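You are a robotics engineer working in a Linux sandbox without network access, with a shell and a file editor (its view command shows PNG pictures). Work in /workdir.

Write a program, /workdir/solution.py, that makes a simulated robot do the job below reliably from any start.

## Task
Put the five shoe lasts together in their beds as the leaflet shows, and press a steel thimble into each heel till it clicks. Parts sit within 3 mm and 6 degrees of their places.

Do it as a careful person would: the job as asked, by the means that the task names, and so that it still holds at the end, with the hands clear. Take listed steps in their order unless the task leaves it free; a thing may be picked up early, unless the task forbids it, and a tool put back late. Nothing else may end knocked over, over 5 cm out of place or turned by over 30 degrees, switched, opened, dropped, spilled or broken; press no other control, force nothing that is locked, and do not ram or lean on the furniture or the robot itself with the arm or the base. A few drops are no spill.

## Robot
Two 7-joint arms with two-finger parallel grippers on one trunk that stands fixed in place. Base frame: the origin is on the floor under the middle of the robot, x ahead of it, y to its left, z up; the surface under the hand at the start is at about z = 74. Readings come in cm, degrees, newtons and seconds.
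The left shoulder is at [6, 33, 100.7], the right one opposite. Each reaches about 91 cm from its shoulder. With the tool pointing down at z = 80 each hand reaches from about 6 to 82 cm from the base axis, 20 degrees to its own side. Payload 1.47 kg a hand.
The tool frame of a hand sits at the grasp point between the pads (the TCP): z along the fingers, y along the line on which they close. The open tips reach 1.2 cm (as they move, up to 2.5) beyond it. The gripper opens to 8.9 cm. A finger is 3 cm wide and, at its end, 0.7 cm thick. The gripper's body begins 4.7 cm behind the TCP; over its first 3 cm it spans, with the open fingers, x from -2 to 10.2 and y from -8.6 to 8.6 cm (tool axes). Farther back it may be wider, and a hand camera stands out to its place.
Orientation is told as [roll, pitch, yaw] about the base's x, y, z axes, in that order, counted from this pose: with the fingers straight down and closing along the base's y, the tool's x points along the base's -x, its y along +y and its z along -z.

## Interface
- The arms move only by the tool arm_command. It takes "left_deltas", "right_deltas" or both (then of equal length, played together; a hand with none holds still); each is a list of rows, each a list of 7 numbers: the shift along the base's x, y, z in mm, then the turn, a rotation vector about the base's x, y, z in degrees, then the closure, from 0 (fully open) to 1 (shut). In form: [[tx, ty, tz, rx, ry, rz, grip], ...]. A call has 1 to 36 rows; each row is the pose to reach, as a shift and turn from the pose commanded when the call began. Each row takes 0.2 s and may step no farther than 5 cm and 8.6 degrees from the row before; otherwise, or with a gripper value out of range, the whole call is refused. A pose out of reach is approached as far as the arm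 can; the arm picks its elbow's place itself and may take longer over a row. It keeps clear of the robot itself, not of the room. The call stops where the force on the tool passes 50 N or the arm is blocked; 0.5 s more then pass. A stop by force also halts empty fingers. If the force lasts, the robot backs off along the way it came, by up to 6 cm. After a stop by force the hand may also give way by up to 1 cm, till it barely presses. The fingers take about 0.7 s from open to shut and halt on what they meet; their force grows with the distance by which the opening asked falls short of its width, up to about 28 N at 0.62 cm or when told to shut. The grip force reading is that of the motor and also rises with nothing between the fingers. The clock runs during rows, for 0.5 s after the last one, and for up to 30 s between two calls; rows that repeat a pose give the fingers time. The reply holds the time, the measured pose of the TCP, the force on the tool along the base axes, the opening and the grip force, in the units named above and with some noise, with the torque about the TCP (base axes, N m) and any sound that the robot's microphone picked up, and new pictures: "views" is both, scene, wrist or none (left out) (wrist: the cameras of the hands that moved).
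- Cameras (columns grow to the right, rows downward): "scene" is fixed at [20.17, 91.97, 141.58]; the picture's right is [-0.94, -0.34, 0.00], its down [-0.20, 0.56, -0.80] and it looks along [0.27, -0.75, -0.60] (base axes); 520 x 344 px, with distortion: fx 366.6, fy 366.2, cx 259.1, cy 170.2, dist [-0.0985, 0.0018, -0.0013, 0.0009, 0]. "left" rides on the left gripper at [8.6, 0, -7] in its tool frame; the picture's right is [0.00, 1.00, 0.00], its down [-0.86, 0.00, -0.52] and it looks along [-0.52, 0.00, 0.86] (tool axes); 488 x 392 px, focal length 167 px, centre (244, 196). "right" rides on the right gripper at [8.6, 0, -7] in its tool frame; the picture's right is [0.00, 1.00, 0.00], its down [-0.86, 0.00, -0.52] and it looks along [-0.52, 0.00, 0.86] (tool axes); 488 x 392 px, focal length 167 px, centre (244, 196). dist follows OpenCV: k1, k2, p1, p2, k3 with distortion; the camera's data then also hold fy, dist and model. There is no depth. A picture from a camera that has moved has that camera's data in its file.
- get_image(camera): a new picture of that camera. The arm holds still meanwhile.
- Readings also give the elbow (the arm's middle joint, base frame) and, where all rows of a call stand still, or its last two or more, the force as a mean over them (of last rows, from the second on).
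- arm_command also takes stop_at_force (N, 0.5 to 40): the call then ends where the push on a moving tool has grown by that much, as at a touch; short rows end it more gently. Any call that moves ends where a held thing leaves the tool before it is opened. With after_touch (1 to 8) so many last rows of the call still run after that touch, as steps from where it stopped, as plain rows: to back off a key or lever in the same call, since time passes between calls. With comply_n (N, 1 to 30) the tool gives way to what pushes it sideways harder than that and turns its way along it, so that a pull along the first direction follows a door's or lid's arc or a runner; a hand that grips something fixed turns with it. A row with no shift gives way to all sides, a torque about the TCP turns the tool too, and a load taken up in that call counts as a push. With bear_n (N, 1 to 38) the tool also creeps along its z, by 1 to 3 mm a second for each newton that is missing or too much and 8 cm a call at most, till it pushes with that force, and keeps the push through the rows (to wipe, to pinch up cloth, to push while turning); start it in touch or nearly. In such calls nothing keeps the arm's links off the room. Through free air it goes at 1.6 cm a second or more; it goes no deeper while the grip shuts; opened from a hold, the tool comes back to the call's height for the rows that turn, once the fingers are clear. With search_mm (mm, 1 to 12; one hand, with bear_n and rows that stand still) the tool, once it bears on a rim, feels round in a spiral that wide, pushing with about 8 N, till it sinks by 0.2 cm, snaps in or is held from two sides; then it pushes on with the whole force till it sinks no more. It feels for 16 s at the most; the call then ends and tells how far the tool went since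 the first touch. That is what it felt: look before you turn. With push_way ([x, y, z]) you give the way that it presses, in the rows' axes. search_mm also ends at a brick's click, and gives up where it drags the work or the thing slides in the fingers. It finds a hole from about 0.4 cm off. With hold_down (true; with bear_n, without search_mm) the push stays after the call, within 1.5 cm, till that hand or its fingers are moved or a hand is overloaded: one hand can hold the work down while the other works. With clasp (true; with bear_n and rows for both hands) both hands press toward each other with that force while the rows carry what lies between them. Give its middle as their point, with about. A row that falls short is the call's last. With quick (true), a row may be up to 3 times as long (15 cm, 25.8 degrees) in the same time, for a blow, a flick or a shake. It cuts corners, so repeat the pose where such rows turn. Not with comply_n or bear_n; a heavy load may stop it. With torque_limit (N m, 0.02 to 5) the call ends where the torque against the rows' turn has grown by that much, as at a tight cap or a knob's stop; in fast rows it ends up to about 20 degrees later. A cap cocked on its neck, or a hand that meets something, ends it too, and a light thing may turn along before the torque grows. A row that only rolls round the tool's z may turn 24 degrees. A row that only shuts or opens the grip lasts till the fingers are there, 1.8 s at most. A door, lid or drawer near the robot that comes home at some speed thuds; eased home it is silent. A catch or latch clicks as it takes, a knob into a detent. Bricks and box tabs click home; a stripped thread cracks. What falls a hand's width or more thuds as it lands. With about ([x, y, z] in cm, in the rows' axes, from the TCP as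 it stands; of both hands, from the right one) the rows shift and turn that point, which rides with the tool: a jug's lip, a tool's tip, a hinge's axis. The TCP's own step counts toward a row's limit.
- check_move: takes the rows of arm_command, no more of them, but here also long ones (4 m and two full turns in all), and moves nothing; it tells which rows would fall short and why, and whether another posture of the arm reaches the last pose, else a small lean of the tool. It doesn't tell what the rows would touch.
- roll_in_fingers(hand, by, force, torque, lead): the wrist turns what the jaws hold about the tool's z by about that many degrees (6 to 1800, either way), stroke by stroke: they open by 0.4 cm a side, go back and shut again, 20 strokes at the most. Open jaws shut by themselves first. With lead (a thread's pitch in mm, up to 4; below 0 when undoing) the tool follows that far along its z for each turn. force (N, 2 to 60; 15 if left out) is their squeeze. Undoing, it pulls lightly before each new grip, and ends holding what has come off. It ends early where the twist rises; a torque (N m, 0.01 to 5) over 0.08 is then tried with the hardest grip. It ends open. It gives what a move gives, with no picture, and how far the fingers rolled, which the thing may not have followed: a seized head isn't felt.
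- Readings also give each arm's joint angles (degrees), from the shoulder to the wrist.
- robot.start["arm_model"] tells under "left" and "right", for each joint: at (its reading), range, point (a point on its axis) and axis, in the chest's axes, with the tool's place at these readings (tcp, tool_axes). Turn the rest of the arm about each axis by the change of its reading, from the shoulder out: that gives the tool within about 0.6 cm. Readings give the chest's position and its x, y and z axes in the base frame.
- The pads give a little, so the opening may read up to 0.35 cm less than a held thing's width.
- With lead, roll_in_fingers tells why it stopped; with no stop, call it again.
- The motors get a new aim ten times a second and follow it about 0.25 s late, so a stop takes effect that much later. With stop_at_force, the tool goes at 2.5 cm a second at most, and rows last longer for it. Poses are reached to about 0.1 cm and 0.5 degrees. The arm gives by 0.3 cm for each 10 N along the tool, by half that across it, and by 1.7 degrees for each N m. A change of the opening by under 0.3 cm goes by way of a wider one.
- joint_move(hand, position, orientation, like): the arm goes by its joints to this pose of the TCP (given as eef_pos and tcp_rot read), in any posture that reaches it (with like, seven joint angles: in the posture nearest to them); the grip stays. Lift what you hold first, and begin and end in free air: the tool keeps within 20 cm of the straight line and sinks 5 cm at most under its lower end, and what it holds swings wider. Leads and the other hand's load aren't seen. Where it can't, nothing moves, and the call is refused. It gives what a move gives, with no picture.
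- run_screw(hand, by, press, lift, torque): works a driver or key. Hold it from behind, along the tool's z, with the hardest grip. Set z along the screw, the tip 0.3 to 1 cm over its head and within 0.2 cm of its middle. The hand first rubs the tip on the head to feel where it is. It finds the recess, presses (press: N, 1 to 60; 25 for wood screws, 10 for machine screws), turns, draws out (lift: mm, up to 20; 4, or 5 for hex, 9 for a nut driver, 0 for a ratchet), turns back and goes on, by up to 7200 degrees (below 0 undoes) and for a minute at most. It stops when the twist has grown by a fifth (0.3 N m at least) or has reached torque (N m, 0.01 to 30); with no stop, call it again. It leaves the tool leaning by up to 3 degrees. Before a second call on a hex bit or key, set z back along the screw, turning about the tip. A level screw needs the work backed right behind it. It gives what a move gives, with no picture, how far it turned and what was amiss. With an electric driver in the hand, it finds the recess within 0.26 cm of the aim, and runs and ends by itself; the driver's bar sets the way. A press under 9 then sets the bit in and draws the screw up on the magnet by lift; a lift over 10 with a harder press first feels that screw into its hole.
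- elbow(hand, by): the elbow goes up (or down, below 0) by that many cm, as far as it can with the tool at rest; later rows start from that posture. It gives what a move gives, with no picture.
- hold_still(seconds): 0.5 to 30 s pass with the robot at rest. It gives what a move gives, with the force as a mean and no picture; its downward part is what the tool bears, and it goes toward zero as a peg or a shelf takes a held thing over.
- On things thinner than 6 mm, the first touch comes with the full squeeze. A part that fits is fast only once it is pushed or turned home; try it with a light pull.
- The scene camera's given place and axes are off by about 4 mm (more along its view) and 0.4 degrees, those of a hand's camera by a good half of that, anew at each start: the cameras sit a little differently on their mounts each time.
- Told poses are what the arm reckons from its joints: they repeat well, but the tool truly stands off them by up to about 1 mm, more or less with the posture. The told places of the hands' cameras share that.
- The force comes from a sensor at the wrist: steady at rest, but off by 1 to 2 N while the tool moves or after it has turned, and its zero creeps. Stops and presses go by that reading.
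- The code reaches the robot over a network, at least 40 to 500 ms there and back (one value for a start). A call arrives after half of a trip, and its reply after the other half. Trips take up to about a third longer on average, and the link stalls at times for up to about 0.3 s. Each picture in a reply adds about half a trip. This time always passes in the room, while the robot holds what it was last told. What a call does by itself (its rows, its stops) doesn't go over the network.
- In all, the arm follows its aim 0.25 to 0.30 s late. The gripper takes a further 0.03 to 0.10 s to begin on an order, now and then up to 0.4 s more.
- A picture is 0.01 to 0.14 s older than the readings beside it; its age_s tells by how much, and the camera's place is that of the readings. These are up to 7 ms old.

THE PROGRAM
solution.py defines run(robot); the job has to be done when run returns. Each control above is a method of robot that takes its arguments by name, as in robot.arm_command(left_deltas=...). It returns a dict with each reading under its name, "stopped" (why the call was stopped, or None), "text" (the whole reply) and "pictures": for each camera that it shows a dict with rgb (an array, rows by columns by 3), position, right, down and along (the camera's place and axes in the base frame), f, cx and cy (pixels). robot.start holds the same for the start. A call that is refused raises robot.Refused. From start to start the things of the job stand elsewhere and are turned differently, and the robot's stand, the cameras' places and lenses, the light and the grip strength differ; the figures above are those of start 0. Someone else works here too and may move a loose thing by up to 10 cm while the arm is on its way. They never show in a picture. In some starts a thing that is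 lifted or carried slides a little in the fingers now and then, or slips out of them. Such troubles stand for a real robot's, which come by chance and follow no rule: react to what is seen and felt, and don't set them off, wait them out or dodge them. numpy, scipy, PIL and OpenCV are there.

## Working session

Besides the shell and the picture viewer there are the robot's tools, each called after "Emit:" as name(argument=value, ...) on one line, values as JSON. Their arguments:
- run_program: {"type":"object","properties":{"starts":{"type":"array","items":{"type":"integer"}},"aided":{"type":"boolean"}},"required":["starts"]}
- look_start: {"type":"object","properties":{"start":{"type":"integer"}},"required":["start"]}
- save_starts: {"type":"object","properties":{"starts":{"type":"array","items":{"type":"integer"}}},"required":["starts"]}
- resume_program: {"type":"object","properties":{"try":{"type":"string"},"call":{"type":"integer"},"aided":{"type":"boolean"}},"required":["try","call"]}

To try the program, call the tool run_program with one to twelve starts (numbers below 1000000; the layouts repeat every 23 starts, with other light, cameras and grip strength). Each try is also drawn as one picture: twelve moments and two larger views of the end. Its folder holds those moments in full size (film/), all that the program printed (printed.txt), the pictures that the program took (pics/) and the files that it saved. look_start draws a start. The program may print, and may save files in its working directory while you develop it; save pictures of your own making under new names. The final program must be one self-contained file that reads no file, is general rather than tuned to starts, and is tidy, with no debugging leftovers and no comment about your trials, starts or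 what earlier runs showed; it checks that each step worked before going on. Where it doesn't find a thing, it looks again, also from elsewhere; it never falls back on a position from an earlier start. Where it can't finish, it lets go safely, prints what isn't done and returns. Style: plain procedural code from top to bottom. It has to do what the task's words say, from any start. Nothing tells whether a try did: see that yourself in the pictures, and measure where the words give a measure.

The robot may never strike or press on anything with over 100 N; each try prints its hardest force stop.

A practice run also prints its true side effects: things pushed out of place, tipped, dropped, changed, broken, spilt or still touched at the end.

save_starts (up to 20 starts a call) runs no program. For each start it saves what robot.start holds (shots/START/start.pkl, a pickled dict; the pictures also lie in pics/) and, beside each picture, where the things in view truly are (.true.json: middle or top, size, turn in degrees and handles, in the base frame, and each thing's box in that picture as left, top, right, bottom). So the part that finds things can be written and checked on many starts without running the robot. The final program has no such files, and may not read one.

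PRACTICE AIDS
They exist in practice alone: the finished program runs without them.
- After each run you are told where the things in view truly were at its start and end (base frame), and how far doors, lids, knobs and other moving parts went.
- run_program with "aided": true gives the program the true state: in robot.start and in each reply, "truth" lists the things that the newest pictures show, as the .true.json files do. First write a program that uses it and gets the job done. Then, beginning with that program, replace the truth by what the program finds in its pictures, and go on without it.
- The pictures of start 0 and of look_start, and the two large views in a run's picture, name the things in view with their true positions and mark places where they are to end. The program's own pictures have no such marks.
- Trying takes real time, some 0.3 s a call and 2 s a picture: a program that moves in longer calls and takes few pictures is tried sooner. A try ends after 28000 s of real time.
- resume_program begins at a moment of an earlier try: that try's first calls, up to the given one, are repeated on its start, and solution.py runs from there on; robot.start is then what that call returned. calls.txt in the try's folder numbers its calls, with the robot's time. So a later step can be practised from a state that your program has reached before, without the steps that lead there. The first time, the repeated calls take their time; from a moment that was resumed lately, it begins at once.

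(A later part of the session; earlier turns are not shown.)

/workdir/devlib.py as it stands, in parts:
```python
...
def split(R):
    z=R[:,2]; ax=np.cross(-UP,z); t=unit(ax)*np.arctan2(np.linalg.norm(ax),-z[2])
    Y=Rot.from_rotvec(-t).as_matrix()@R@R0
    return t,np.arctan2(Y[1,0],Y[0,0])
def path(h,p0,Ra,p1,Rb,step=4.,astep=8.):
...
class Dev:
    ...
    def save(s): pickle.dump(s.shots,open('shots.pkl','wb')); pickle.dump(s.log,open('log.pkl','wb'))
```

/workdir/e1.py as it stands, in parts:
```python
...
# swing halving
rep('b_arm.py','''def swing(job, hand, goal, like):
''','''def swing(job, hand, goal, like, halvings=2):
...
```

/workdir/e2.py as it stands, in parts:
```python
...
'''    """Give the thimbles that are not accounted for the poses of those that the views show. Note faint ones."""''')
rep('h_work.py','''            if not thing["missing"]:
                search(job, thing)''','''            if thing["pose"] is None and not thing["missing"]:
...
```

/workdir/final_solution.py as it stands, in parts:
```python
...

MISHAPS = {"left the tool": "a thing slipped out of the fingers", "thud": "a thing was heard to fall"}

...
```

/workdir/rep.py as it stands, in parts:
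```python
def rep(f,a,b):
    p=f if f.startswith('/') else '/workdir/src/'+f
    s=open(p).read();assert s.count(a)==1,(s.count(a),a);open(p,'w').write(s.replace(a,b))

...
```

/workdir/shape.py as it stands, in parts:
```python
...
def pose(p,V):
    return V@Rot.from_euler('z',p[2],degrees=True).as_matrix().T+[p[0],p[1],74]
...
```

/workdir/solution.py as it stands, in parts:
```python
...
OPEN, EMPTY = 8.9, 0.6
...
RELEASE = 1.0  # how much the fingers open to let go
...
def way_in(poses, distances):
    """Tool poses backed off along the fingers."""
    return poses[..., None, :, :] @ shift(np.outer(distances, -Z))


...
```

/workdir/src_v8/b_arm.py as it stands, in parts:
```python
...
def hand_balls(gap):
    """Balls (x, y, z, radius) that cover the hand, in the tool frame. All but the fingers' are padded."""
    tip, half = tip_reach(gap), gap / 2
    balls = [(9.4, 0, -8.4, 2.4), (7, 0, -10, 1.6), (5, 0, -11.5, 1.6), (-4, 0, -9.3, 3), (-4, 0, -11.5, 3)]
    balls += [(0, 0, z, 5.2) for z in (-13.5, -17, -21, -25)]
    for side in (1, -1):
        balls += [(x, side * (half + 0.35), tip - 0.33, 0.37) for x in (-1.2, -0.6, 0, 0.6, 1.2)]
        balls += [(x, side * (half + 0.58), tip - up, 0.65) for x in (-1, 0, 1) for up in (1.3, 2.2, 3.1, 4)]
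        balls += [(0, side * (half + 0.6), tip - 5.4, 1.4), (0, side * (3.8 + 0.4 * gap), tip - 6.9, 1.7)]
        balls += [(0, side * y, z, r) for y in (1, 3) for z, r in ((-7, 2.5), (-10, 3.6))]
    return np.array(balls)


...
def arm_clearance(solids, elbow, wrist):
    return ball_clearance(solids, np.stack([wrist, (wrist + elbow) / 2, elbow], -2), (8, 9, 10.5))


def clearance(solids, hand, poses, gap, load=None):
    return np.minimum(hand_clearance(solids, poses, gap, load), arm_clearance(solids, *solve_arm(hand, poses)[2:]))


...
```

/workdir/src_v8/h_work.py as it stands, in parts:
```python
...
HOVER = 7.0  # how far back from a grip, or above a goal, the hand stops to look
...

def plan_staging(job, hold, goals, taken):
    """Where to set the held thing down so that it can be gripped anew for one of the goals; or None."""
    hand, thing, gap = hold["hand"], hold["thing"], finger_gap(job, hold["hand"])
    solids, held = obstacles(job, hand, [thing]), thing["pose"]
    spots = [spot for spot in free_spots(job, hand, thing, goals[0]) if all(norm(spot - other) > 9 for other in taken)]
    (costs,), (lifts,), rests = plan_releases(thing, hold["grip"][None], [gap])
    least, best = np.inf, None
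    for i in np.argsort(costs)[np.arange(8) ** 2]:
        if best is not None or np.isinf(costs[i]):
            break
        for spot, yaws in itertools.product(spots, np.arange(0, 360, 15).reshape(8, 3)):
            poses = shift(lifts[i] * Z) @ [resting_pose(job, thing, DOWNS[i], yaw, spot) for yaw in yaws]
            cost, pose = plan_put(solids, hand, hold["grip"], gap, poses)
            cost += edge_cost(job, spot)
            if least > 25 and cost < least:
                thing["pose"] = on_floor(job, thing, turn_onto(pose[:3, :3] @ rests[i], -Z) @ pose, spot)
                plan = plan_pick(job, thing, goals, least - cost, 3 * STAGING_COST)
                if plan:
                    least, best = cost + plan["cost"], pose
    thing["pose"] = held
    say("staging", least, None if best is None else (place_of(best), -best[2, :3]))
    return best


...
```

```bash
cd /workdir && cat > /tmp/p.py <<'E'
from rep import *
rep('b_arm.py','''    balls += [(0, 0, z, 5.2) for z in (-13.5, -17, -21, -25)]
''','''    balls += [(0, 0, z, 5.2) for z in (-13.5, -17, -21)] + [(0, 0, -25.5, 7.5)]
''')
rep('b_arm.py','(8, 9, 10.5))','(9, 9, 10.5))')
rep('h_work.py','''            if least > 25 and cost < least:
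                thing["pose"] = on_floor''','''            if least > 25 and cost < least and can_back_off(solids, hand, pose @ np.linalg.inv(hold["grip"]), gap):
                thing["pose"] = on_floor''')
rep('h_work.py','''def plan_staging(job, hold, goals, taken):''','''def can_back_off(solids, hand, pose, width):
    """Whether hand and arm have room to draw back along the fingers after letting go at this tool pose."""
    return clearance(solids, hand, way_in(pose, (HOVER / 2, HOVER)), min(width + RELEASE, OPEN)).min() > 0.3


def plan_staging(job, hold, goals, taken):''')
E
python3 -c "import sys;sys.path.insert(0,'.');exec(open('/tmp/p.py').read())"; sed -n 10,60p src/g_survey.py; sh mk.sh; (timeout 570 python3 t37.py "range(0,35)" > o1.txt 2>&1 & sleep 2; timeout 570 python3 t37.py "range(35,70)" > o2.txt 2>&1; wait); cp final_035.py solution.py; cat o1.txt o2.txt | wc -l; grep -h "FAIL\|NO\|Error\|ROUTE" o1.txt o2.txt | cut -c1-300; cat o1.txt o2.txt | grep -o " n[0-9]* " | tr -d '\n'
```

```text
    return job


def look_from(job, hand, poses):
    """Take a picture from each of the tool poses that the hand can get to."""
    views = []
    solids = obstacles(job, hand)
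    if job["closure"][hand] > 0 and hand_clearance(solids, tool_pose(job, hand)[None], OPEN)[0] > 0.5:
        set_gap(job, hand, OPEN)
    for pose in poses:
        here = tool_pose(job, hand)
        if solve_arm(hand, pose)[1] < 0 or clearance(solids, hand, pose[None], finger_gap(job, hand))[0] < 1:
            continue
        line = shift(np.linspace(place_of(here) - place_of(pose), 0, 12)) @ pose
        joints, spare, _, _ = solve_arm(hand, line)
        straight = (views and norm(turn_between(here, pose)) < 3 and spare.min() > 0 and np.ptp(joints[:, 6]) < 90
                    and clearance(solids, hand, line, finger_gap(job, hand)).min() > 1)
        if straight or go(job, hand, pose):
            move_to(job, hand, pose, speed=15)
            views.append(look(job, hand))
    return views


def sweep_poses(job, hand):
    """Tool poses from which the camera covers this hand's half of the bench."""
    stations = [(-14, y) for y in (-3, 9, 21, 33)] + [(8, y) for y in (35, 22, 9, -4)]
    poses = []
    for x, y in stations:
        pose = job["plate"] @ upright_tool((x, SIDE[hand] * (y + 8.6), 16), SIDE[hand] * 90)
        nearer = shift(np.outer(np.arange(20), -X)) @ pose
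        poses.append(nearer[np.argmax(solve_arm(hand, nearer)[1] > 1)])
    return poses


def calibration_poses(job, hand):
    """Tool poses that show the plate with the camera turned and tilted in different ways."""
    stations = (((-4, 3, 12), 0, 0), ((-7, -1, 10), -90, -20), ((-6, 5, 10), 180, 10))
    return [job["plate"] @ upright_tool((x, SIDE[hand] * y, z), SIDE[hand] * yaw) @ turn(tilt * Y)
            for (x, y, z), yaw, tilt in stations]


def overviews(job):
    """Yields pairs of pictures of the bench: those of the start, then others from high above it."""
    yield [make_view(job, hand, job["robot"].start["pictures"][hand]) for hand in HANDS]
    for ahead, aside in ((40, 22), (52, 18)):
        for hand in HANDS:
            move_by(job, hand, (ahead, SIDE[hand] * aside, TABLE + 32) - place_of(tool_pose(job, hand)))
        yield [look(job, hand) for hand in HANDS]


def survey(job, overview):
70
19 19 [47.6 -7. ] ok 9 n15 risk 0.12 ROUTE0.6[ 70. -25.  80.][44.  0. 86.]
23 0 [57.6  3. ] ok 10 n16 risk 0.10 tt l c37 ROUTE1.0[38.  3. 80.][ 49. -26.  84.] >(48,-28);
46 0 [57.6  3. ] ok 8 n16 risk 0.10 tt l c34 ROUTE1.0[37. -2. 80.][ 49. -26.  84.] ROUTE0.6[37. -2. 83.][ 49. -26.  84.] >(48,-28);
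 n16  n17  n16  n17  n15  n20  n17  n17  n17  n15  n15  n17  n16  n16  n16  n16  n16  n15  n16  n15  n17  n19  n17  n16  n18  n16  n18  n15  n19  n16  n16  n17  n15  n15  n19  n16  n17  n17  n16  n16  n16  n16  n15  n17  n18  n17  n16  n16  n16  n17  n15  n20  n16  n16  n17  n15  n15  n17  n16  n16  n17  n15  n17  n15  n16  n15  n17  n19  n17  n17 
```

```bash
cd /workdir && cat > /tmp/p.py <<'E'
from rep import *
rep('b_arm.py','''"thud": "a thing was heard to fall"}''','''"thud": "a thing was heard to fall",
           "blocked": "an arm was blocked"}''')
E
python3 -c "import sys;sys.path.insert(0,'.');exec(open('/tmp/p.py').read())"; python3 final.py && cp final_solution.py solution.py && cp solution.py final_038.py && cp -r src src_v9
```

```text
unused ['run'] dups set()
once ['snap', 'name', 'blocked', 'position', 'click', 'natural', 'cy', 'f', 'stopped', 'along', 'clock', 'ij', 'dark', 'whole', 'fine', 'thud', 'rgb', 'down', 'heard', 'cx']
2113 lines
```

Emit:
run_program(starts=[124,125,126,127,128,129,130,131,132,133,134,166])

```text
start 124: the program ran to its end; ended at 857 s after 499 calls; force stops 0; side effects: none; picture: runs/038_start124/film.png
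truly, at the start (base frame, cm): yellow last forepart middle [73.4, 49.5, 76.7], turned -14.0 degrees; yellow last heel middle [73.8, -25.2, 76.8], turned -97.0 degrees; green last forepart middle [49.3, 30.8, 76.7], turned 136.0 degrees; green last heel middle [41.8, -15.6, 76.8], turned 26.0 degrees; orange last forepart middle [47.2, 48.1, 76.7], turned 47.0 degrees; orange last heel middle [64.0, -21.3, 76.8], turned 88.0 degrees; blue last forepart middle [74.8, 3.2, 76.7], turned -171.0 degrees; blue last heel middle [73.0, -33.8, 76.8], turned 27.0 degrees; red last forepart middle [64.3, 33.9, 76.7], turned -44.0 degrees; red last heel middle [50.8, -23.0, 76.8], turned -119.0 degrees; steel thimble middle [41.1, 22.7, 75.4], turned -118.0 degrees; steel thimble middle [35.8, -2.6, 75.4], turned -160.0 degrees; steel thimble middle [69.4, 25.3, 75.4], turned 11.0 degrees; steel thimble middle [41.9, -22.2, 75.4], turned -109.0 degrees; steel thimble middle [47.1, 15.1, 75.4], turned -116.0 degrees; thimble block middle [42.5, 3.0, 74.8], turned -90.0 degrees
truly, at the end (base frame, cm): yellow last forepart middle [60.9, 17.8, 77.9], turned -90.0 degrees; yellow last heel middle [54.1, 17.9, 78.0], turned -90.0 degrees; green last forepart middle [61.4, 10.5, 77.9], turned -90.0 degrees; green last heel middle [54.3, 10.5, 78.0], turned -90.0 degrees; orange last forepart middle [61.9, 3.0, 77.9], turned -90.0 degrees; orange last heel middle [54.5, 3.1, 78.0], turned -90.0 degrees; blue last forepart middle [62.4, -4.4, 77.9], turned -90.0 degrees; blue last heel middle [54.6, -4.3, 78.0], turned -89.0 degrees; red last forepart middle [62.8, -11.7, 77.9], turned -90.0 degrees; red last heel middle [54.7, -11.6, 78.0], turned -90.0 degrees; steel thimble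 middle [53.8, 10.4, 79.7], turned 115.0 degrees; steel thimble middle [53.8, -4.4, 79.7], turned -163.0 degrees; steel thimble middle [53.8, 17.8, 79.7], turned 144.0 degrees; steel thimble middle [53.7, -11.7, 79.7], turned -9.0 degrees; steel thimble middle [53.9, 3.0, 79.7], turned -150.0 degrees; cream jar middle [44.5, 59.5, 75.5], turned -90.0 degrees
At 414 s a thing slipped out of the fingers.
At 438 s a thing slipped out of the fingers.
At 469 s a thing slipped out of the fingers.
All five lasts are together in their beds, each with its thimble clicked in.

start 125: the program ran to its end; ended at 762 s after 422 calls; force stops 0; side effects: none; picture: runs/038_start125/film.png
truly, at the start (base frame, cm): yellow last forepart middle [73.2, 38.5, 76.7], turned -91.0 degrees; yellow last heel middle [53.4, -23.9, 76.8], turned -100.0 degrees; green last forepart middle [49.6, 29.2, 76.7], turned -116.0 degrees; green last heel middle [71.9, -14.2, 76.8], turned -87.0 degrees; orange last forepart middle [60.8, 52.9, 76.7], turned -83.0 degrees; orange last heel middle [75.0, -28.7, 76.8], turned -119.0 degrees; blue last forepart middle [61.5, 29.3, 76.7], turned 166.0 degrees; blue last heel middle [40.2, -25.9, 76.8], turned -4.0 degrees; red last forepart middle [43.9, 38.6, 76.7], turned -86.0 degrees; red last heel middle [57.4, -35.5, 76.8], turned 102.0 degrees; steel thimble middle [73.3, 18.7, 75.4], turned 13.0 degrees; steel thimble middle [36.9, 6.8, 75.4], turned 165.0 degrees; steel thimble middle [36.2, 25.4, 75.4], turned 173.0 degrees; steel thimble middle [38.2, -18.3, 75.4], turned -172.0 degrees; steel thimble middle [45.4, -28.0, 75.4], turned 110.0 degrees; beeswax middle [52.2, 59.0, 75.1], turned -95.0 degrees
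truly, at the end (base frame, cm): yellow last forepart middle [61.0, 17.8, 77.9], turned -90.0 degrees; yellow last heel middle [54.2, 17.9, 78.0], turned -90.0 degrees; green last forepart middle [61.3, 10.4, 77.9], turned -90.0 degrees; green last heel middle [54.2, 10.5, 78.0], turned -90.0 degrees; orange last forepart middle [61.8, 3.1, 77.9], turned -90.0 degrees; orange last heel middle [54.4, 3.1, 78.0], turned -90.0 degrees; blue last forepart middle [62.2, -4.4, 77.9], turned -90.0 degrees; blue last heel middle [54.5, -4.3, 78.0], turned -90.0 degrees; red last forepart middle [62.9, -11.8, 77.9], turned -90.0 degrees; red last heel middle [54.8, -11.7, 78.0], turned -90.0 degrees; steel thimble middle [53.7, 10.4, 79.7], turned -114.0 degrees; steel thimble middle [53.7, 3.0, 79.7], turned -180.0 degrees; steel thimble middle [53.8, 17.8, 79.7], turned 18.0 degrees; steel thimble middle [53.7, -4.4, 79.7], turned -21.0 degrees; steel thimble middle [53.9, -11.8, 79.7], turned 66.0 degrees; cream jar middle [44.5, 59.5, 75.5], turned -90.0 degrees
All five lasts are together in their beds, each with its thimble clicked in.

start 126: the program ran to its end; ended at 802 s after 476 calls; force stops 0; side effects: none; picture: runs/038_start126/film.png
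truly, at the start (base frame, cm): yellow last forepart middle [77.7, 26.1, 76.7], turned 168.0 degrees; yellow last heel middle [69.8, -21.5, 76.8], turned -7.0 degrees; green last forepart middle [54.8, 32.9, 76.7], turned 14.0 degrees; green last heel middle [58.8, -27.5, 76.8], turned 90.0 degrees; orange last forepart middle [54.4, 53.1, 76.7], turned 96.0 degrees; orange last heel middle [79.7, 4.3, 76.8], turned 172.0 degrees; blue last forepart middle [71.3, 39.0, 76.7], turned -85.0 degrees; blue last heel middle [79.3, -20.8, 76.8], turned -51.0 degrees; red last forepart middle [53.9, 43.4, 76.7], turned -93.0 degrees; red last heel middle [75.6, -30.7, 76.8], turned -142.0 degrees; steel thimble middle [46.6, 26.4, 75.4], turned 17.0 degrees; steel thimble middle [44.5, 39.0, 75.4], turned 150.0 degrees; steel thimble middle [51.4, 7.2, 75.4], turned 63.0 degrees; steel thimble middle [72.8, -14.0, 75.4], turned 51.0 degrees; steel thimble middle [80.1, -4.7, 75.4], turned -106.0 degrees; thimble block middle [47.5, 8.0, 74.8], turned -90.0 degrees
truly, at the end (base frame, cm): yellow last forepart middle [66.0, 22.8, 77.9], turned -90.0 degrees; yellow last heel middle [59.2, 22.8, 78.0], turned -90.0 degrees; green last forepart middle [66.4, 15.4, 77.9], turned -90.0 degrees; green last heel middle [59.3, 15.5, 78.0], turned -90.0 degrees; orange last forepart middle [66.9, 8.0, 77.9], turned -89.0 degrees; orange last heel middle [59.5, 8.0, 78.0], turned -90.0 degrees; blue last forepart middle [67.3, 0.6, 77.9], turned -90.0 degrees; blue last heel middle [59.5, 0.7, 78.0], turned -90.0 degrees; red last forepart middle [67.7, -6.8, 77.9], turned -90.0 degrees; red last heel middle [59.6, -6.6, 78.0], turned -90.0 degrees; steel thimble middle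 [58.8, 15.4, 79.7], turned 16.0 degrees; steel thimble middle [58.9, 22.7, 79.7], turned -121.0 degrees; steel thimble middle [58.8, 7.9, 79.7], turned 71.0 degrees
All five lasts are together in their beds, each with its thimble clicked in.

start 127: the program ran to its end; ended at 671 s after 428 calls; force stops 0; side effects: none; picture: runs/038_start127/film.png
truly, at the start (base frame, cm): yellow last forepart middle [63.7, 42.7, 76.7], turned 29.0 degrees; yellow last heel middle [59.4, -25.4, 76.8], turned -34.0 degrees; green last forepart middle [46.3, 30.3, 76.7], turned 104.0 degrees; green last heel middle [77.2, 1.9, 76.8], turned -81.0 degrees; orange last forepart middle [51.9, 49.4, 76.7], turned 97.0 degrees; orange last heel middle [49.4, -32.6, 76.8], turned 14.0 degrees; blue last forepart middle [70.9, 27.2, 76.7], turned -97.0 degrees; blue last heel middle [48.7, -19.2, 76.8], turned 170.0 degrees; red last forepart middle [48.7, 39.5, 76.7], turned -98.0 degrees; red last heel middle [70.9, -26.4, 76.8], turned 100.0 degrees; steel thimble middle [75.3, 19.4, 75.4], turned 70.0 degrees; steel thimble middle [45.7, 23.7, 75.4], turned 148.0 degrees; steel thimble middle [59.1, 30.4, 75.4], turned 114.0 degrees; steel thimble middle [50.2, 22.5, 75.4], turned 7.0 degrees; steel thimble middle [79.6, -9.1, 75.4], turned -152.0 degrees; thimble block middle [47.5, 3.0, 74.8], turned -90.0 degrees
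truly, at the end (base frame, cm): yellow last forepart middle [65.9, 17.9, 77.9], turned -90.0 degrees; yellow last heel middle [59.1, 18.0, 78.0], turned -90.0 degrees; green last forepart middle [66.4, 10.4, 77.9], turned -90.0 degrees; green last heel middle [59.3, 10.5, 78.0], turned -91.0 degrees; orange last forepart middle [66.8, 3.0, 77.9], turned -89.0 degrees; orange last heel middle [59.4, 3.1, 78.0], turned -89.0 degrees; blue last forepart middle [67.3, -4.4, 77.9], turned -90.0 degrees; blue last heel middle [59.5, -4.3, 78.0], turned -91.0 degrees; red last forepart middle [67.9, -11.8, 77.9], turned -90.0 degrees; red last heel middle [59.8, -11.7, 78.0], turned -90.0 degrees; steel thimble middle [58.7, -4.4, 79.7], turned -79.0 degrees; steel thimble middle [58.8, 10.4, 79.7], turned -74.0 degrees; steel thimble middle [58.8, 17.9, 79.7], turned 134.0 degrees; steel thimble middle [58.7, 3.0, 79.7], turned 107.0 degrees; steel thimble middle [58.9, -11.8, 79.7], turned 151.0 degrees
All five lasts are together in their beds, each with its thimble clicked in.

start 128: the program ran to its end; ended at 851 s after 565 calls; force stops 0; side effects: none; picture: runs/038_start128/film.png
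truly, at the start (base frame, cm): yellow last forepart middle [62.2, 31.1, 76.7], turned 85.0 degrees; yellow last heel middle [47.6, -33.4, 76.8], turned -165.0 degrees; green last forepart middle [41.3, 17.7, 76.7], turned 121.0 degrees; green last heel middle [80.3, -38.0, 76.8], turned -74.0 degrees; orange last forepart middle [51.1, 31.8, 76.7], turned 171.0 degrees; orange last heel middle [69.6, -26.4, 76.8], turned -113.0 degrees; blue last forepart middle [77.1, 25.9, 76.7], turned 35.0 degrees; blue last heel middle [42.3, -21.0, 76.8], turned 63.0 degrees; red last forepart middle [38.3, 31.4, 76.7], turned 48.0 degrees; red last heel middle [59.2, -29.1, 76.8], turned -76.0 degrees; steel thimble middle [60.4, 21.9, 75.4], turned -79.0 degrees; steel thimble middle [70.1, -5.3, 75.4], turned -137.0 degrees; steel thimble middle [41.5, -27.2, 75.4], turned -173.0 degrees; steel thimble middle [38.0, 8.9, 75.4], turned -12.0 degrees; thimble block middle [42.5, -2.0, 74.8], turned -90.0 degrees
truly, at the end (base frame, cm): yellow last forepart middle [60.8, 12.8, 77.9], turned -90.0 degrees; yellow last heel middle [54.1, 12.9, 78.0], turned -90.0 degrees; green last forepart middle [61.4, 5.4, 77.9], turned -90.0 degrees; green last heel middle [54.3, 5.5, 78.0], turned -90.0 degrees; orange last forepart middle [61.9, -2.0, 77.9], turned -89.0 degrees; orange last heel middle [54.4, -2.0, 78.0], turned -89.0 degrees; blue last forepart middle [62.4, -9.4, 77.9], turned -89.0 degrees; blue last heel middle [54.6, -9.4, 78.0], turned -89.0 degrees; red last forepart middle [62.7, -16.8, 77.9], turned -90.0 degrees; red last heel middle [54.7, -16.7, 78.0], turned -90.0 degrees; steel thimble middle [53.7, 12.8, 79.7], turned 102.0 degrees; steel thimble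 middle [53.8, -9.6, 79.7], turned -126.0 degrees; steel thimble middle [53.8, 5.4, 79.7], turned -66.0 degrees; steel thimble middle [53.7, -16.8, 79.7], turned -35.0 degrees; steel thimble middle [53.8, -2.1, 79.7], turned -134.0 degrees
All five lasts are together in their beds, each with its thimble clicked in.

start 129: the program ran to its end; ended at 733 s after 443 calls; force stops 0; side effects: none; picture: runs/038_start129/film.png
truly, at the start (base frame, cm): yellow last forepart middle [66.0, 28.7, 76.7], turned -7.0 degrees; yellow last heel middle [79.6, -26.1, 76.8], turned 23.0 degrees; green last forepart middle [44.7, 13.7, 76.7], turned -175.0 degrees; green last heel middle [64.8, -32.9, 76.8], turned -88.0 degrees; orange last forepart middle [49.7, 35.8, 76.7], turned -94.0 degrees; orange last heel middle [72.2, -43.9, 76.8], turned 14.0 degrees; blue last forepart middle [66.1, 19.0, 76.7], turned 85.0 degrees; blue last heel middle [55.9, -45.0, 76.8], turned -111.0 degrees; red last forepart middle [49.8, 25.0, 76.7], turned -88.0 degrees; red last heel middle [51.6, -34.5, 76.8], turned -139.0 degrees; steel thimble middle [37.5, 34.3, 75.4], turned 150.0 degrees; steel thimble middle [46.6, -1.2, 75.4], turned 159.0 degrees; steel thimble middle [38.8, 11.5, 75.4], turned -38.0 degrees; steel thimble middle [44.8, -33.2, 75.4], turned -167.0 degrees; steel thimble middle [45.3, -41.5, 75.4], turned 159.0 degrees; thimble block middle [42.5, -7.0, 74.8], turned -90.0 degrees
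truly, at the end (base frame, cm): yellow last forepart middle [60.9, 7.8, 77.9], turned -90.0 degrees; yellow last heel middle [54.1, 7.9, 78.0], turned -90.0 degrees; green last forepart middle [61.3, 0.4, 77.9], turned -90.0 degrees; green last heel middle [54.1, 0.4, 78.0], turned -90.0 degrees; orange last forepart middle [61.9, -6.9, 77.9], turned -89.0 degrees; orange last heel middle [54.5, -6.9, 78.0], turned -89.0 degrees; blue last forepart middle [62.4, -14.4, 77.9], turned -90.0 degrees; blue last heel middle [54.6, -14.3, 78.0], turned -90.0 degrees; red last forepart middle [62.8, -21.8, 77.9], turned -90.0 degrees; red last heel middle [54.7, -21.6, 78.0], turned -90.0 degrees; steel thimble middle [53.7, 7.8, 79.7], turned -136.0 degrees; steel thimble middle [53.9, -7.0, 79.7], turned 130.0 degrees; steel thimble middle [53.6, 0.3, 79.7], turned -16.0 degrees; steel thimble middle [53.9, -14.4, 79.7], turned -170.0 degrees; steel thimble middle [53.8, -21.7, 79.7], turned -46.0 degrees; cream jar middle [44.5, 49.5, 75.5], turned -90.0 degrees
All five lasts are together in their beds, each with its thimble clicked in.

start 130: the program ran to its end; ended at 821 s after 480 calls; force stops 0; side effects: none; picture: runs/038_start130/film.png
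truly, at the start (base frame, cm): yellow last forepart middle [64.1, 35.1, 76.7], turned 38.0 degrees; yellow last heel middle [45.8, -21.1, 76.8], turned -9.0 degrees; green last forepart middle [49.5, 31.3, 76.7], turned 133.0 degrees; green last heel middle [77.5, -34.1, 76.8], turned -73.0 degrees; orange last forepart middle [56.8, 53.5, 76.7], turned 41.0 degrees; orange last heel middle [58.7, -29.7, 76.8], turned 95.0 degrees; blue last forepart middle [75.9, 47.9, 76.7], turned 91.0 degrees; blue last heel middle [57.6, -17.4, 76.8], turned -61.0 degrees; red last forepart middle [46.4, 42.4, 76.7], turned 99.0 degrees; red last heel middle [71.4, -25.2, 76.8], turned 154.0 degrees; steel thimble middle [47.6, -8.5, 75.4], turned -54.0 degrees; steel thimble middle [48.7, -13.7, 75.4], turned -123.0 degrees; steel thimble middle [77.4, 16.1, 75.4], turned 99.0 degrees; steel thimble middle [77.2, -0.2, 75.4], turned -148.0 degrees; steel thimble middle [52.4, 10.4, 75.4], turned 156.0 degrees; thimble block middle [47.5, 8.0, 74.8], turned -90.0 degrees
truly, at the end (base frame, cm): yellow last heel middle [59.1, 22.9, 78.0], turned -90.0 degrees; green last forepart middle [66.3, 15.4, 77.9], turned -90.0 degrees; green last heel middle [59.1, 15.5, 78.0], turned -90.0 degrees; orange last forepart middle [66.8, 8.0, 77.9], turned -90.0 degrees; orange last heel middle [59.4, 8.2, 78.0], turned -90.0 degrees; blue last forepart middle [67.4, 0.6, 77.9], turned -90.0 degrees; blue last heel middle [59.6, 0.7, 78.0], turned -90.0 degrees; red last forepart middle [67.7, -6.8, 77.9], turned -91.0 degrees; red last heel middle [59.6, -6.6, 78.0], turned -91.0 degrees; steel thimble middle [58.8, 0.6, 79.7], turned 99.0 degrees; steel thimble middle [58.7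, -6.7, 79.7], turned -133.0 degrees
All five lasts are together in their beds, each with its thimble clicked in.

start 131: the program ran to its end; ended at 835 s after 459 calls; force stops 0; side effects: none; picture: runs/038_start131/film.png
truly, at the start (base frame, cm): yellow last forepart middle [76.6, 40.1, 76.7], turned 119.0 degrees; yellow last heel middle [42.7, -18.8, 76.8], turned -177.0 degrees; green last forepart middle [42.0, 24.2, 76.7], turned -162.0 degrees; green last heel middle [70.4, -35.5, 76.8], turned -70.0 degrees; orange last forepart middle [55.3, 47.8, 76.7], turned 60.0 degrees; orange last heel middle [50.0, -32.3, 76.8], turned 175.0 degrees; blue last forepart middle [69.7, 27.8, 76.7], turned -81.0 degrees; blue last heel middle [73.5, -8.6, 76.8], turned -12.0 degrees; red last forepart middle [48.4, 36.3, 76.7], turned -93.0 degrees; red last heel middle [41.7, -37.2, 76.8], turned 51.0 degrees; steel thimble middle [38.1, 11.8, 75.4], turned -88.0 degrees; steel thimble middle [46.1, 13.6, 74.7], turned 85.0 degrees; steel thimble middle [36.1, 0.6, 75.4], turned -146.0 degrees; steel thimble middle [64.2, -24.7, 75.4], turned -102.0 degrees; steel thimble middle [36.7, 8.4, 75.4], turned -85.0 degrees; thimble block middle [42.5, 3.0, 74.8], turned -90.0 degrees
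truly, at the end (base frame, cm): yellow last forepart middle [60.8, 17.8, 77.9], turned -89.0 degrees; yellow last heel middle [54.0, 17.8, 78.0], turned -90.0 degrees; green last forepart middle [61.2, 10.4, 77.9], turned -90.0 degrees; green last heel middle [54.1, 10.4, 78.0], turned -90.0 degrees; orange last forepart middle [61.8, 3.0, 77.9], turned -90.0 degrees; orange last heel middle [54.3, 3.0, 78.0], turned -90.0 degrees; blue last forepart middle [62.3, -4.4, 77.9], turned -90.0 degrees; blue last heel middle [54.5, -4.3, 78.0], turned -90.0 degrees; red last forepart middle [62.8, -11.8, 77.9], turned -90.0 degrees; red last heel middle [54.7, -11.6, 78.0], turned -90.0 degrees; steel thimble middle [53.8, -11.7, 79.7], turned -87.0 degrees; steel thimble middle [53.7, 2.9, 79.7], turned 135.0 degrees; steel thimble middle [53.7, -4.4, 79.7], turned -100.0 degrees; cream jar middle [44.5, 59.5, 75.5], turned -90.0 degrees
At 215 s a thing slipped out of the fingers.
All five lasts are together in their beds, each with its thimble clicked in.

start 132: the program ran to its end; ended at 710 s after 435 calls; force stops 0; side effects: none; picture: runs/038_start132/film.png
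truly, at the start (base frame, cm): yellow last forepart middle [45.0, 30.8, 76.7], turned 161.0 degrees; yellow last heel middle [63.5, -39.6, 76.8], turned 91.0 degrees; green last forepart middle [55.9, 27.6, 76.7], turned 8.0 degrees; green last heel middle [60.2, -25.9, 76.8], turned -148.0 degrees; orange last forepart middle [53.5, 43.5, 76.7], turned 103.0 degrees; orange last heel middle [73.9, -31.7, 76.8], turned -50.0 degrees; blue last forepart middle [65.1, 27.0, 76.7], turned 160.0 degrees; blue last heel middle [46.6, -21.0, 76.8], turned -159.0 degrees; red last forepart middle [77.4, 39.2, 76.7], turned -135.0 degrees; red last heel middle [46.4, -35.6, 76.8], turned -43.0 degrees; steel thimble middle [74.4, -1.4, 75.4], turned 12.0 degrees; steel thimble middle [49.8, 15.1, 75.4], turned 64.0 degrees; steel thimble middle [78.3, -12.6, 75.4], turned -40.0 degrees; steel thimble middle [42.0, -14.0, 75.4], turned -19.0 degrees; steel thimble middle [77.2, -7.0, 75.4], turned -8.0 degrees; thimble block middle [47.5, -2.0, 74.8], turned -90.0 degrees
truly, at the end (base frame, cm): yellow last forepart middle [66.0, 12.8, 77.9], turned -90.0 degrees; yellow last heel middle [59.2, 12.9, 78.0], turned -90.0 degrees; green last forepart middle [66.3, 5.5, 77.9], turned -90.0 degrees; green last heel middle [59.2, 5.6, 78.0], turned -90.0 degrees; orange last forepart middle [66.7, -2.0, 77.9], turned -91.0 degrees; orange last heel middle [59.3, -1.7, 78.0], turned -91.0 degrees; blue last forepart middle [67.2, -9.4, 77.9], turned -90.0 degrees; blue last heel middle [59.4, -9.3, 78.0], turned -90.0 degrees; red last forepart middle [67.8, -16.7, 77.9], turned -89.0 degrees; red last heel middle [59.7, -16.7, 78.0], turned -89.0 degrees; steel thimble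 middle [58.7, 5.5, 79.7], turned -27.0 degrees; steel thimble middle [58.9, 12.8, 79.7], turned -73.0 degrees; steel thimble middle [58.7, -9.4, 79.7], turned 103.0 degrees; steel thimble middle [58.8, -16.8, 79.7], turned -164.0 degrees; steel thimble middle [58.7, -1.8, 79.7], turned 135.0 degrees
All five lasts are together in their beds, each with its thimble clicked in.

start 133: the program ran to its end; ended at 868 s after 524 calls; force stops 0; side effects: none; picture: runs/038_start133/film.png
truly, at the start (base frame, cm): yellow last forepart middle [75.3, 37.3, 76.7], turned -90.0 degrees; yellow last heel middle [48.1, -33.2, 76.8], turned 172.0 degrees; green last forepart middle [58.5, 34.3, 76.7], turned 101.0 degrees; green last heel middle [61.8, -30.3, 76.8], turned -30.0 degrees; orange last forepart middle [41.4, 44.8, 76.7], turned 25.0 degrees; orange last heel middle [78.8, -2.8, 76.8], turned -148.0 degrees; blue last forepart middle [80.0, 24.2, 76.7], turned -37.0 degrees; blue last heel middle [47.2, -21.8, 76.8], turned 34.0 degrees; red last forepart middle [53.9, 44.8, 76.7], turned -97.0 degrees; red last heel middle [71.0, -34.4, 76.8], turned -83.0 degrees; steel thimble middle [49.3, 35.1, 75.4], turned -24.0 degrees; steel thimble middle [41.1, 2.7, 75.4], turned -167.0 degrees; steel thimble middle [42.6, -5.5, 75.4], turned 154.0 degrees; steel thimble middle [51.1, 13.6, 75.4], turned 95.0 degrees; steel thimble middle [82.1, -15.9, 75.4], turned -95.0 degrees; thimble block middle [47.5, -2.0, 74.8], turned -90.0 degrees
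truly, at the end (base frame, cm): yellow last forepart middle [65.9, 12.8, 77.9], turned -90.0 degrees; yellow last heel middle [59.1, 12.9, 78.0], turned -90.0 degrees; green last forepart middle [66.4, 5.4, 77.9], turned -90.0 degrees; green last heel middle [59.3, 5.6, 78.0], turned -90.0 degrees; orange last forepart middle [66.9, -2.0, 77.9], turned -89.0 degrees; orange last heel middle [59.4, -2.0, 78.0], turned -89.0 degrees; blue last forepart middle [67.4, -9.4, 77.9], turned -90.0 degrees; blue last heel middle [59.6, -9.3, 78.0], turned -90.0 degrees; red last forepart middle [67.9, -16.8, 77.9], turned -90.0 degrees; red last heel middle [59.8, -16.7, 78.0], turned -90.0 degrees; steel thimble middle [58.7, 12.8, 79.7], turned -54.0 degrees; steel thimble middle [58.8, -2.1, 79.7], turned -143.0 degrees; steel thimble middle [58.8, -9.4, 79.7], turned 174.0 degrees; steel thimble middle [58.8, 5.5, 79.7], turned 74.0 degrees; steel thimble middle [58.9, -16.8, 79.7], turned 19.0 degrees
truly, parts that move: pink box left front ear turns from 90 (shut) to 0 (open) degrees: 0 at the start, 0 to 0 on the way, 0 at the end; pink box inner wall turns from 90 (shut) to 0 (open) degrees: 0 at the start, 0 to 0 on the way, 0 at the end; pink box right front ear turns from 90 (shut) to 0 (open) degrees: 0 at the start, 0 to 0 on the way, 0 at the end; pink box wall top turns from 90 (shut) to 0 (open) degrees: -0 at the start, -0 to -0 on the way, -0 at the end
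All five lasts are together in their beds, each with its thimble clicked in.

start 134: the program ran to its end; ended at 644 s after 423 calls; force stops 0; side effects: none; picture: runs/038_start134/film.png
truly, at the start (base frame, cm): yellow last forepart middle [60.4, 43.2, 76.7], turned 89.0 degrees; yellow last heel middle [60.4, -30.0, 76.8], turned -40.0 degrees; green last forepart middle [29.3, 23.1, 76.7], turned 18.0 degrees; green last heel middle [69.6, -24.6, 76.8], turned -72.0 degrees; orange last forepart middle [34.7, 38.4, 76.7], turned 38.0 degrees; orange last heel middle [34.1, -43.7, 76.8], turned 138.0 degrees; blue last forepart middle [54.4, 21.6, 76.7], turned -24.0 degrees; blue last heel middle [32.2, -27.0, 76.8], turned 28.0 degrees; red last forepart middle [41.9, 25.1, 76.7], turned -113.0 degrees; red last heel middle [54.7, -47.3, 76.8], turned 89.0 degrees; steel thimble middle [42.2, 13.3, 75.4], turned -121.0 degrees; steel thimble middle [37.4, -15.3, 75.4], turned 15.0 degrees; steel thimble middle [31.1, 10.2, 75.4], turned 15.0 degrees; steel thimble middle [45.9, -30.8, 75.4], turned 171.0 degrees; steel thimble middle [41.3, -29.9, 75.4], turned -13.0 degrees; leaflet middle [74.0, 5.1, 87.3], turned -89.0 degrees
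truly, at the end (base frame, cm): yellow last forepart middle [50.8, 7.8, 77.9], turned -90.0 degrees; yellow last heel middle [44.0, 7.9, 78.0], turned -91.0 degrees; green last forepart middle [51.3, 0.4, 77.9], turned -90.0 degrees; green last heel middle [44.2, 0.5, 78.0], turned -90.0 degrees; orange last forepart middle [51.8, -7.0, 77.9], turned -90.0 degrees; orange last heel middle [44.4, -6.9, 78.0], turned -90.0 degrees; blue last forepart middle [52.3, -14.4, 77.9], turned -90.0 degrees; blue last heel middle [44.5, -14.3, 78.0], turned -90.0 degrees; red last forepart middle [52.9, -21.8, 77.9], turned -90.0 degrees; red last heel middle [44.7, -21.8, 78.0], turned -89.0 degrees; steel thimble middle [43.7, 7.8, 79.7], turned 164.0 degrees; steel thimble middle [43.8, -7.0, 79.7], turned 175.0 degrees; steel thimble middle [43.7, 0.4, 79.7], turned 14.0 degrees; steel thimble middle [43.8, -21.9, 79.7], turned 169.0 degrees; steel thimble middle [43.7, -14.4, 79.7], turned -168.0 degrees; cream jar middle [34.5, 49.5, 75.5], turned -90.0 degrees
truly, parts that move: pink box left front ear turns from 90 (shut) to 0 (open) degrees: 0 at the start, 0 to 0 on the way, 0 at the end; pink box right front ear turns from 90 (shut) to 0 (open) degrees: 0 at the start, 0 to 0 on the way, 0 at the end
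All five lasts are together in their beds, each with its thimble clicked in.

start 166: the program ran to its end; ended at 1001 s after 537 calls; force stops 0; side effects: none; picture: runs/038_start166/film.png
truly, at the start (base frame, cm): yellow last forepart middle [76.7, 47.5, 76.7], turned -52.0 degrees; yellow last heel middle [53.6, -13.7, 76.8], turned -149.0 degrees; green last forepart middle [54.9, 27.7, 76.7], turned -132.0 degrees; green last heel middle [89.3, -17.1, 76.8], turned -115.0 degrees; orange last forepart middle [53.5, 51.5, 76.7], turned 172.0 degrees; orange last heel middle [83.5, -3.8, 76.8], turned 118.0 degrees; blue last forepart middle [77.3, 34.3, 76.7], turned -46.0 degrees; blue last heel middle [66.1, -18.0, 76.8], turned -21.0 degrees; red last forepart middle [53.1, 39.7, 76.7], turned -105.0 degrees; red last heel middle [71.2, -31.0, 76.8], turned -125.0 degrees; steel thimble middle [83.4, 15.1, 75.4], turned 56.0 degrees; steel thimble middle [63.0, 33.6, 75.4], turned 173.0 degrees; steel thimble middle [46.8, 0.5, 75.4], turned -108.0 degrees; steel thimble middle [56.6, 14.6, 74.7], turned 78.0 degrees; steel thimble middle [47.0, 20.2, 75.4], turned -3.0 degrees; thimble block middle [52.5, 8.0, 74.8], turned -90.0 degrees
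truly, at the end (base frame, cm): yellow last forepart middle [70.9, 22.8, 77.9], turned -90.0 degrees; yellow last heel middle [64.1, 22.9, 78.0], turned -91.0 degrees; green last forepart middle [71.4, 15.4, 77.9], turned -90.0 degrees; green last heel middle [64.3, 15.5, 78.0], turned -90.0 degrees; orange last forepart middle [71.8, 8.0, 77.9], turned -90.0 degrees; orange last heel middle [64.3, 8.1, 78.0], turned -90.0 degrees; blue last forepart middle [72.3, 0.6, 77.9], turned -91.0 degrees; blue last heel middle [64.5, 0.8, 78.0], turned -91.0 degrees; red last forepart middle [72.7, -6.8, 77.9], turned -90.0 degrees; red last heel middle [64.7, -6.6, 78.0], turned -90.0 degrees; steel thimble middle [63.7, 8.0, 79.7], turned -52.0 degrees; steel thimble middle [63.8, 22.8, 79.7], turned -176.0 degrees; steel thimble middle [63.7, 0.7, 79.7], turned 44.0 degrees; steel thimble middle [63.7, -6.7, 79.7], turned 24.0 degrees; steel thimble middle [63.8, 15.4, 79.7], turned -24.0 degrees
At 882 s a thing slipped out of the fingers.
All five lasts are together in their beds, each with its thimble clicked in.
```

```bash
cd /workdir && cat > endpics.py <<'E'
import glob,sys
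from PIL import Image,ImageDraw
r=sys.argv[1];S=sys.argv[2:]
M=Image.new('RGB',(4*366,294*len(S)))
for j,s in enumerate(S):
    fs=sorted(glob.glob(f'runs/{r}_start{s}/pics/*_left.png')+glob.glob(f'runs/{r}_start{s}/pics/*_right.png'),key=lambda p:int(p.split('/')[-1].split('_')[0]))
    for i,k in enumerate((-6,-4,-3,-1)):
        im=Image.open(fs[k]).convert('RGB').resize((366,294),Image.LANCZOS);ImageDraw.Draw(im).text((5,280),fs[k],fill=(255,0,0));M.paste(im,(i*366,j*294))
M.save(f'v/end{r}.png')
E
python3 endpics.py 038 126 130 131; cmp solution.py final_038.py && echo same
```

```text
same
```

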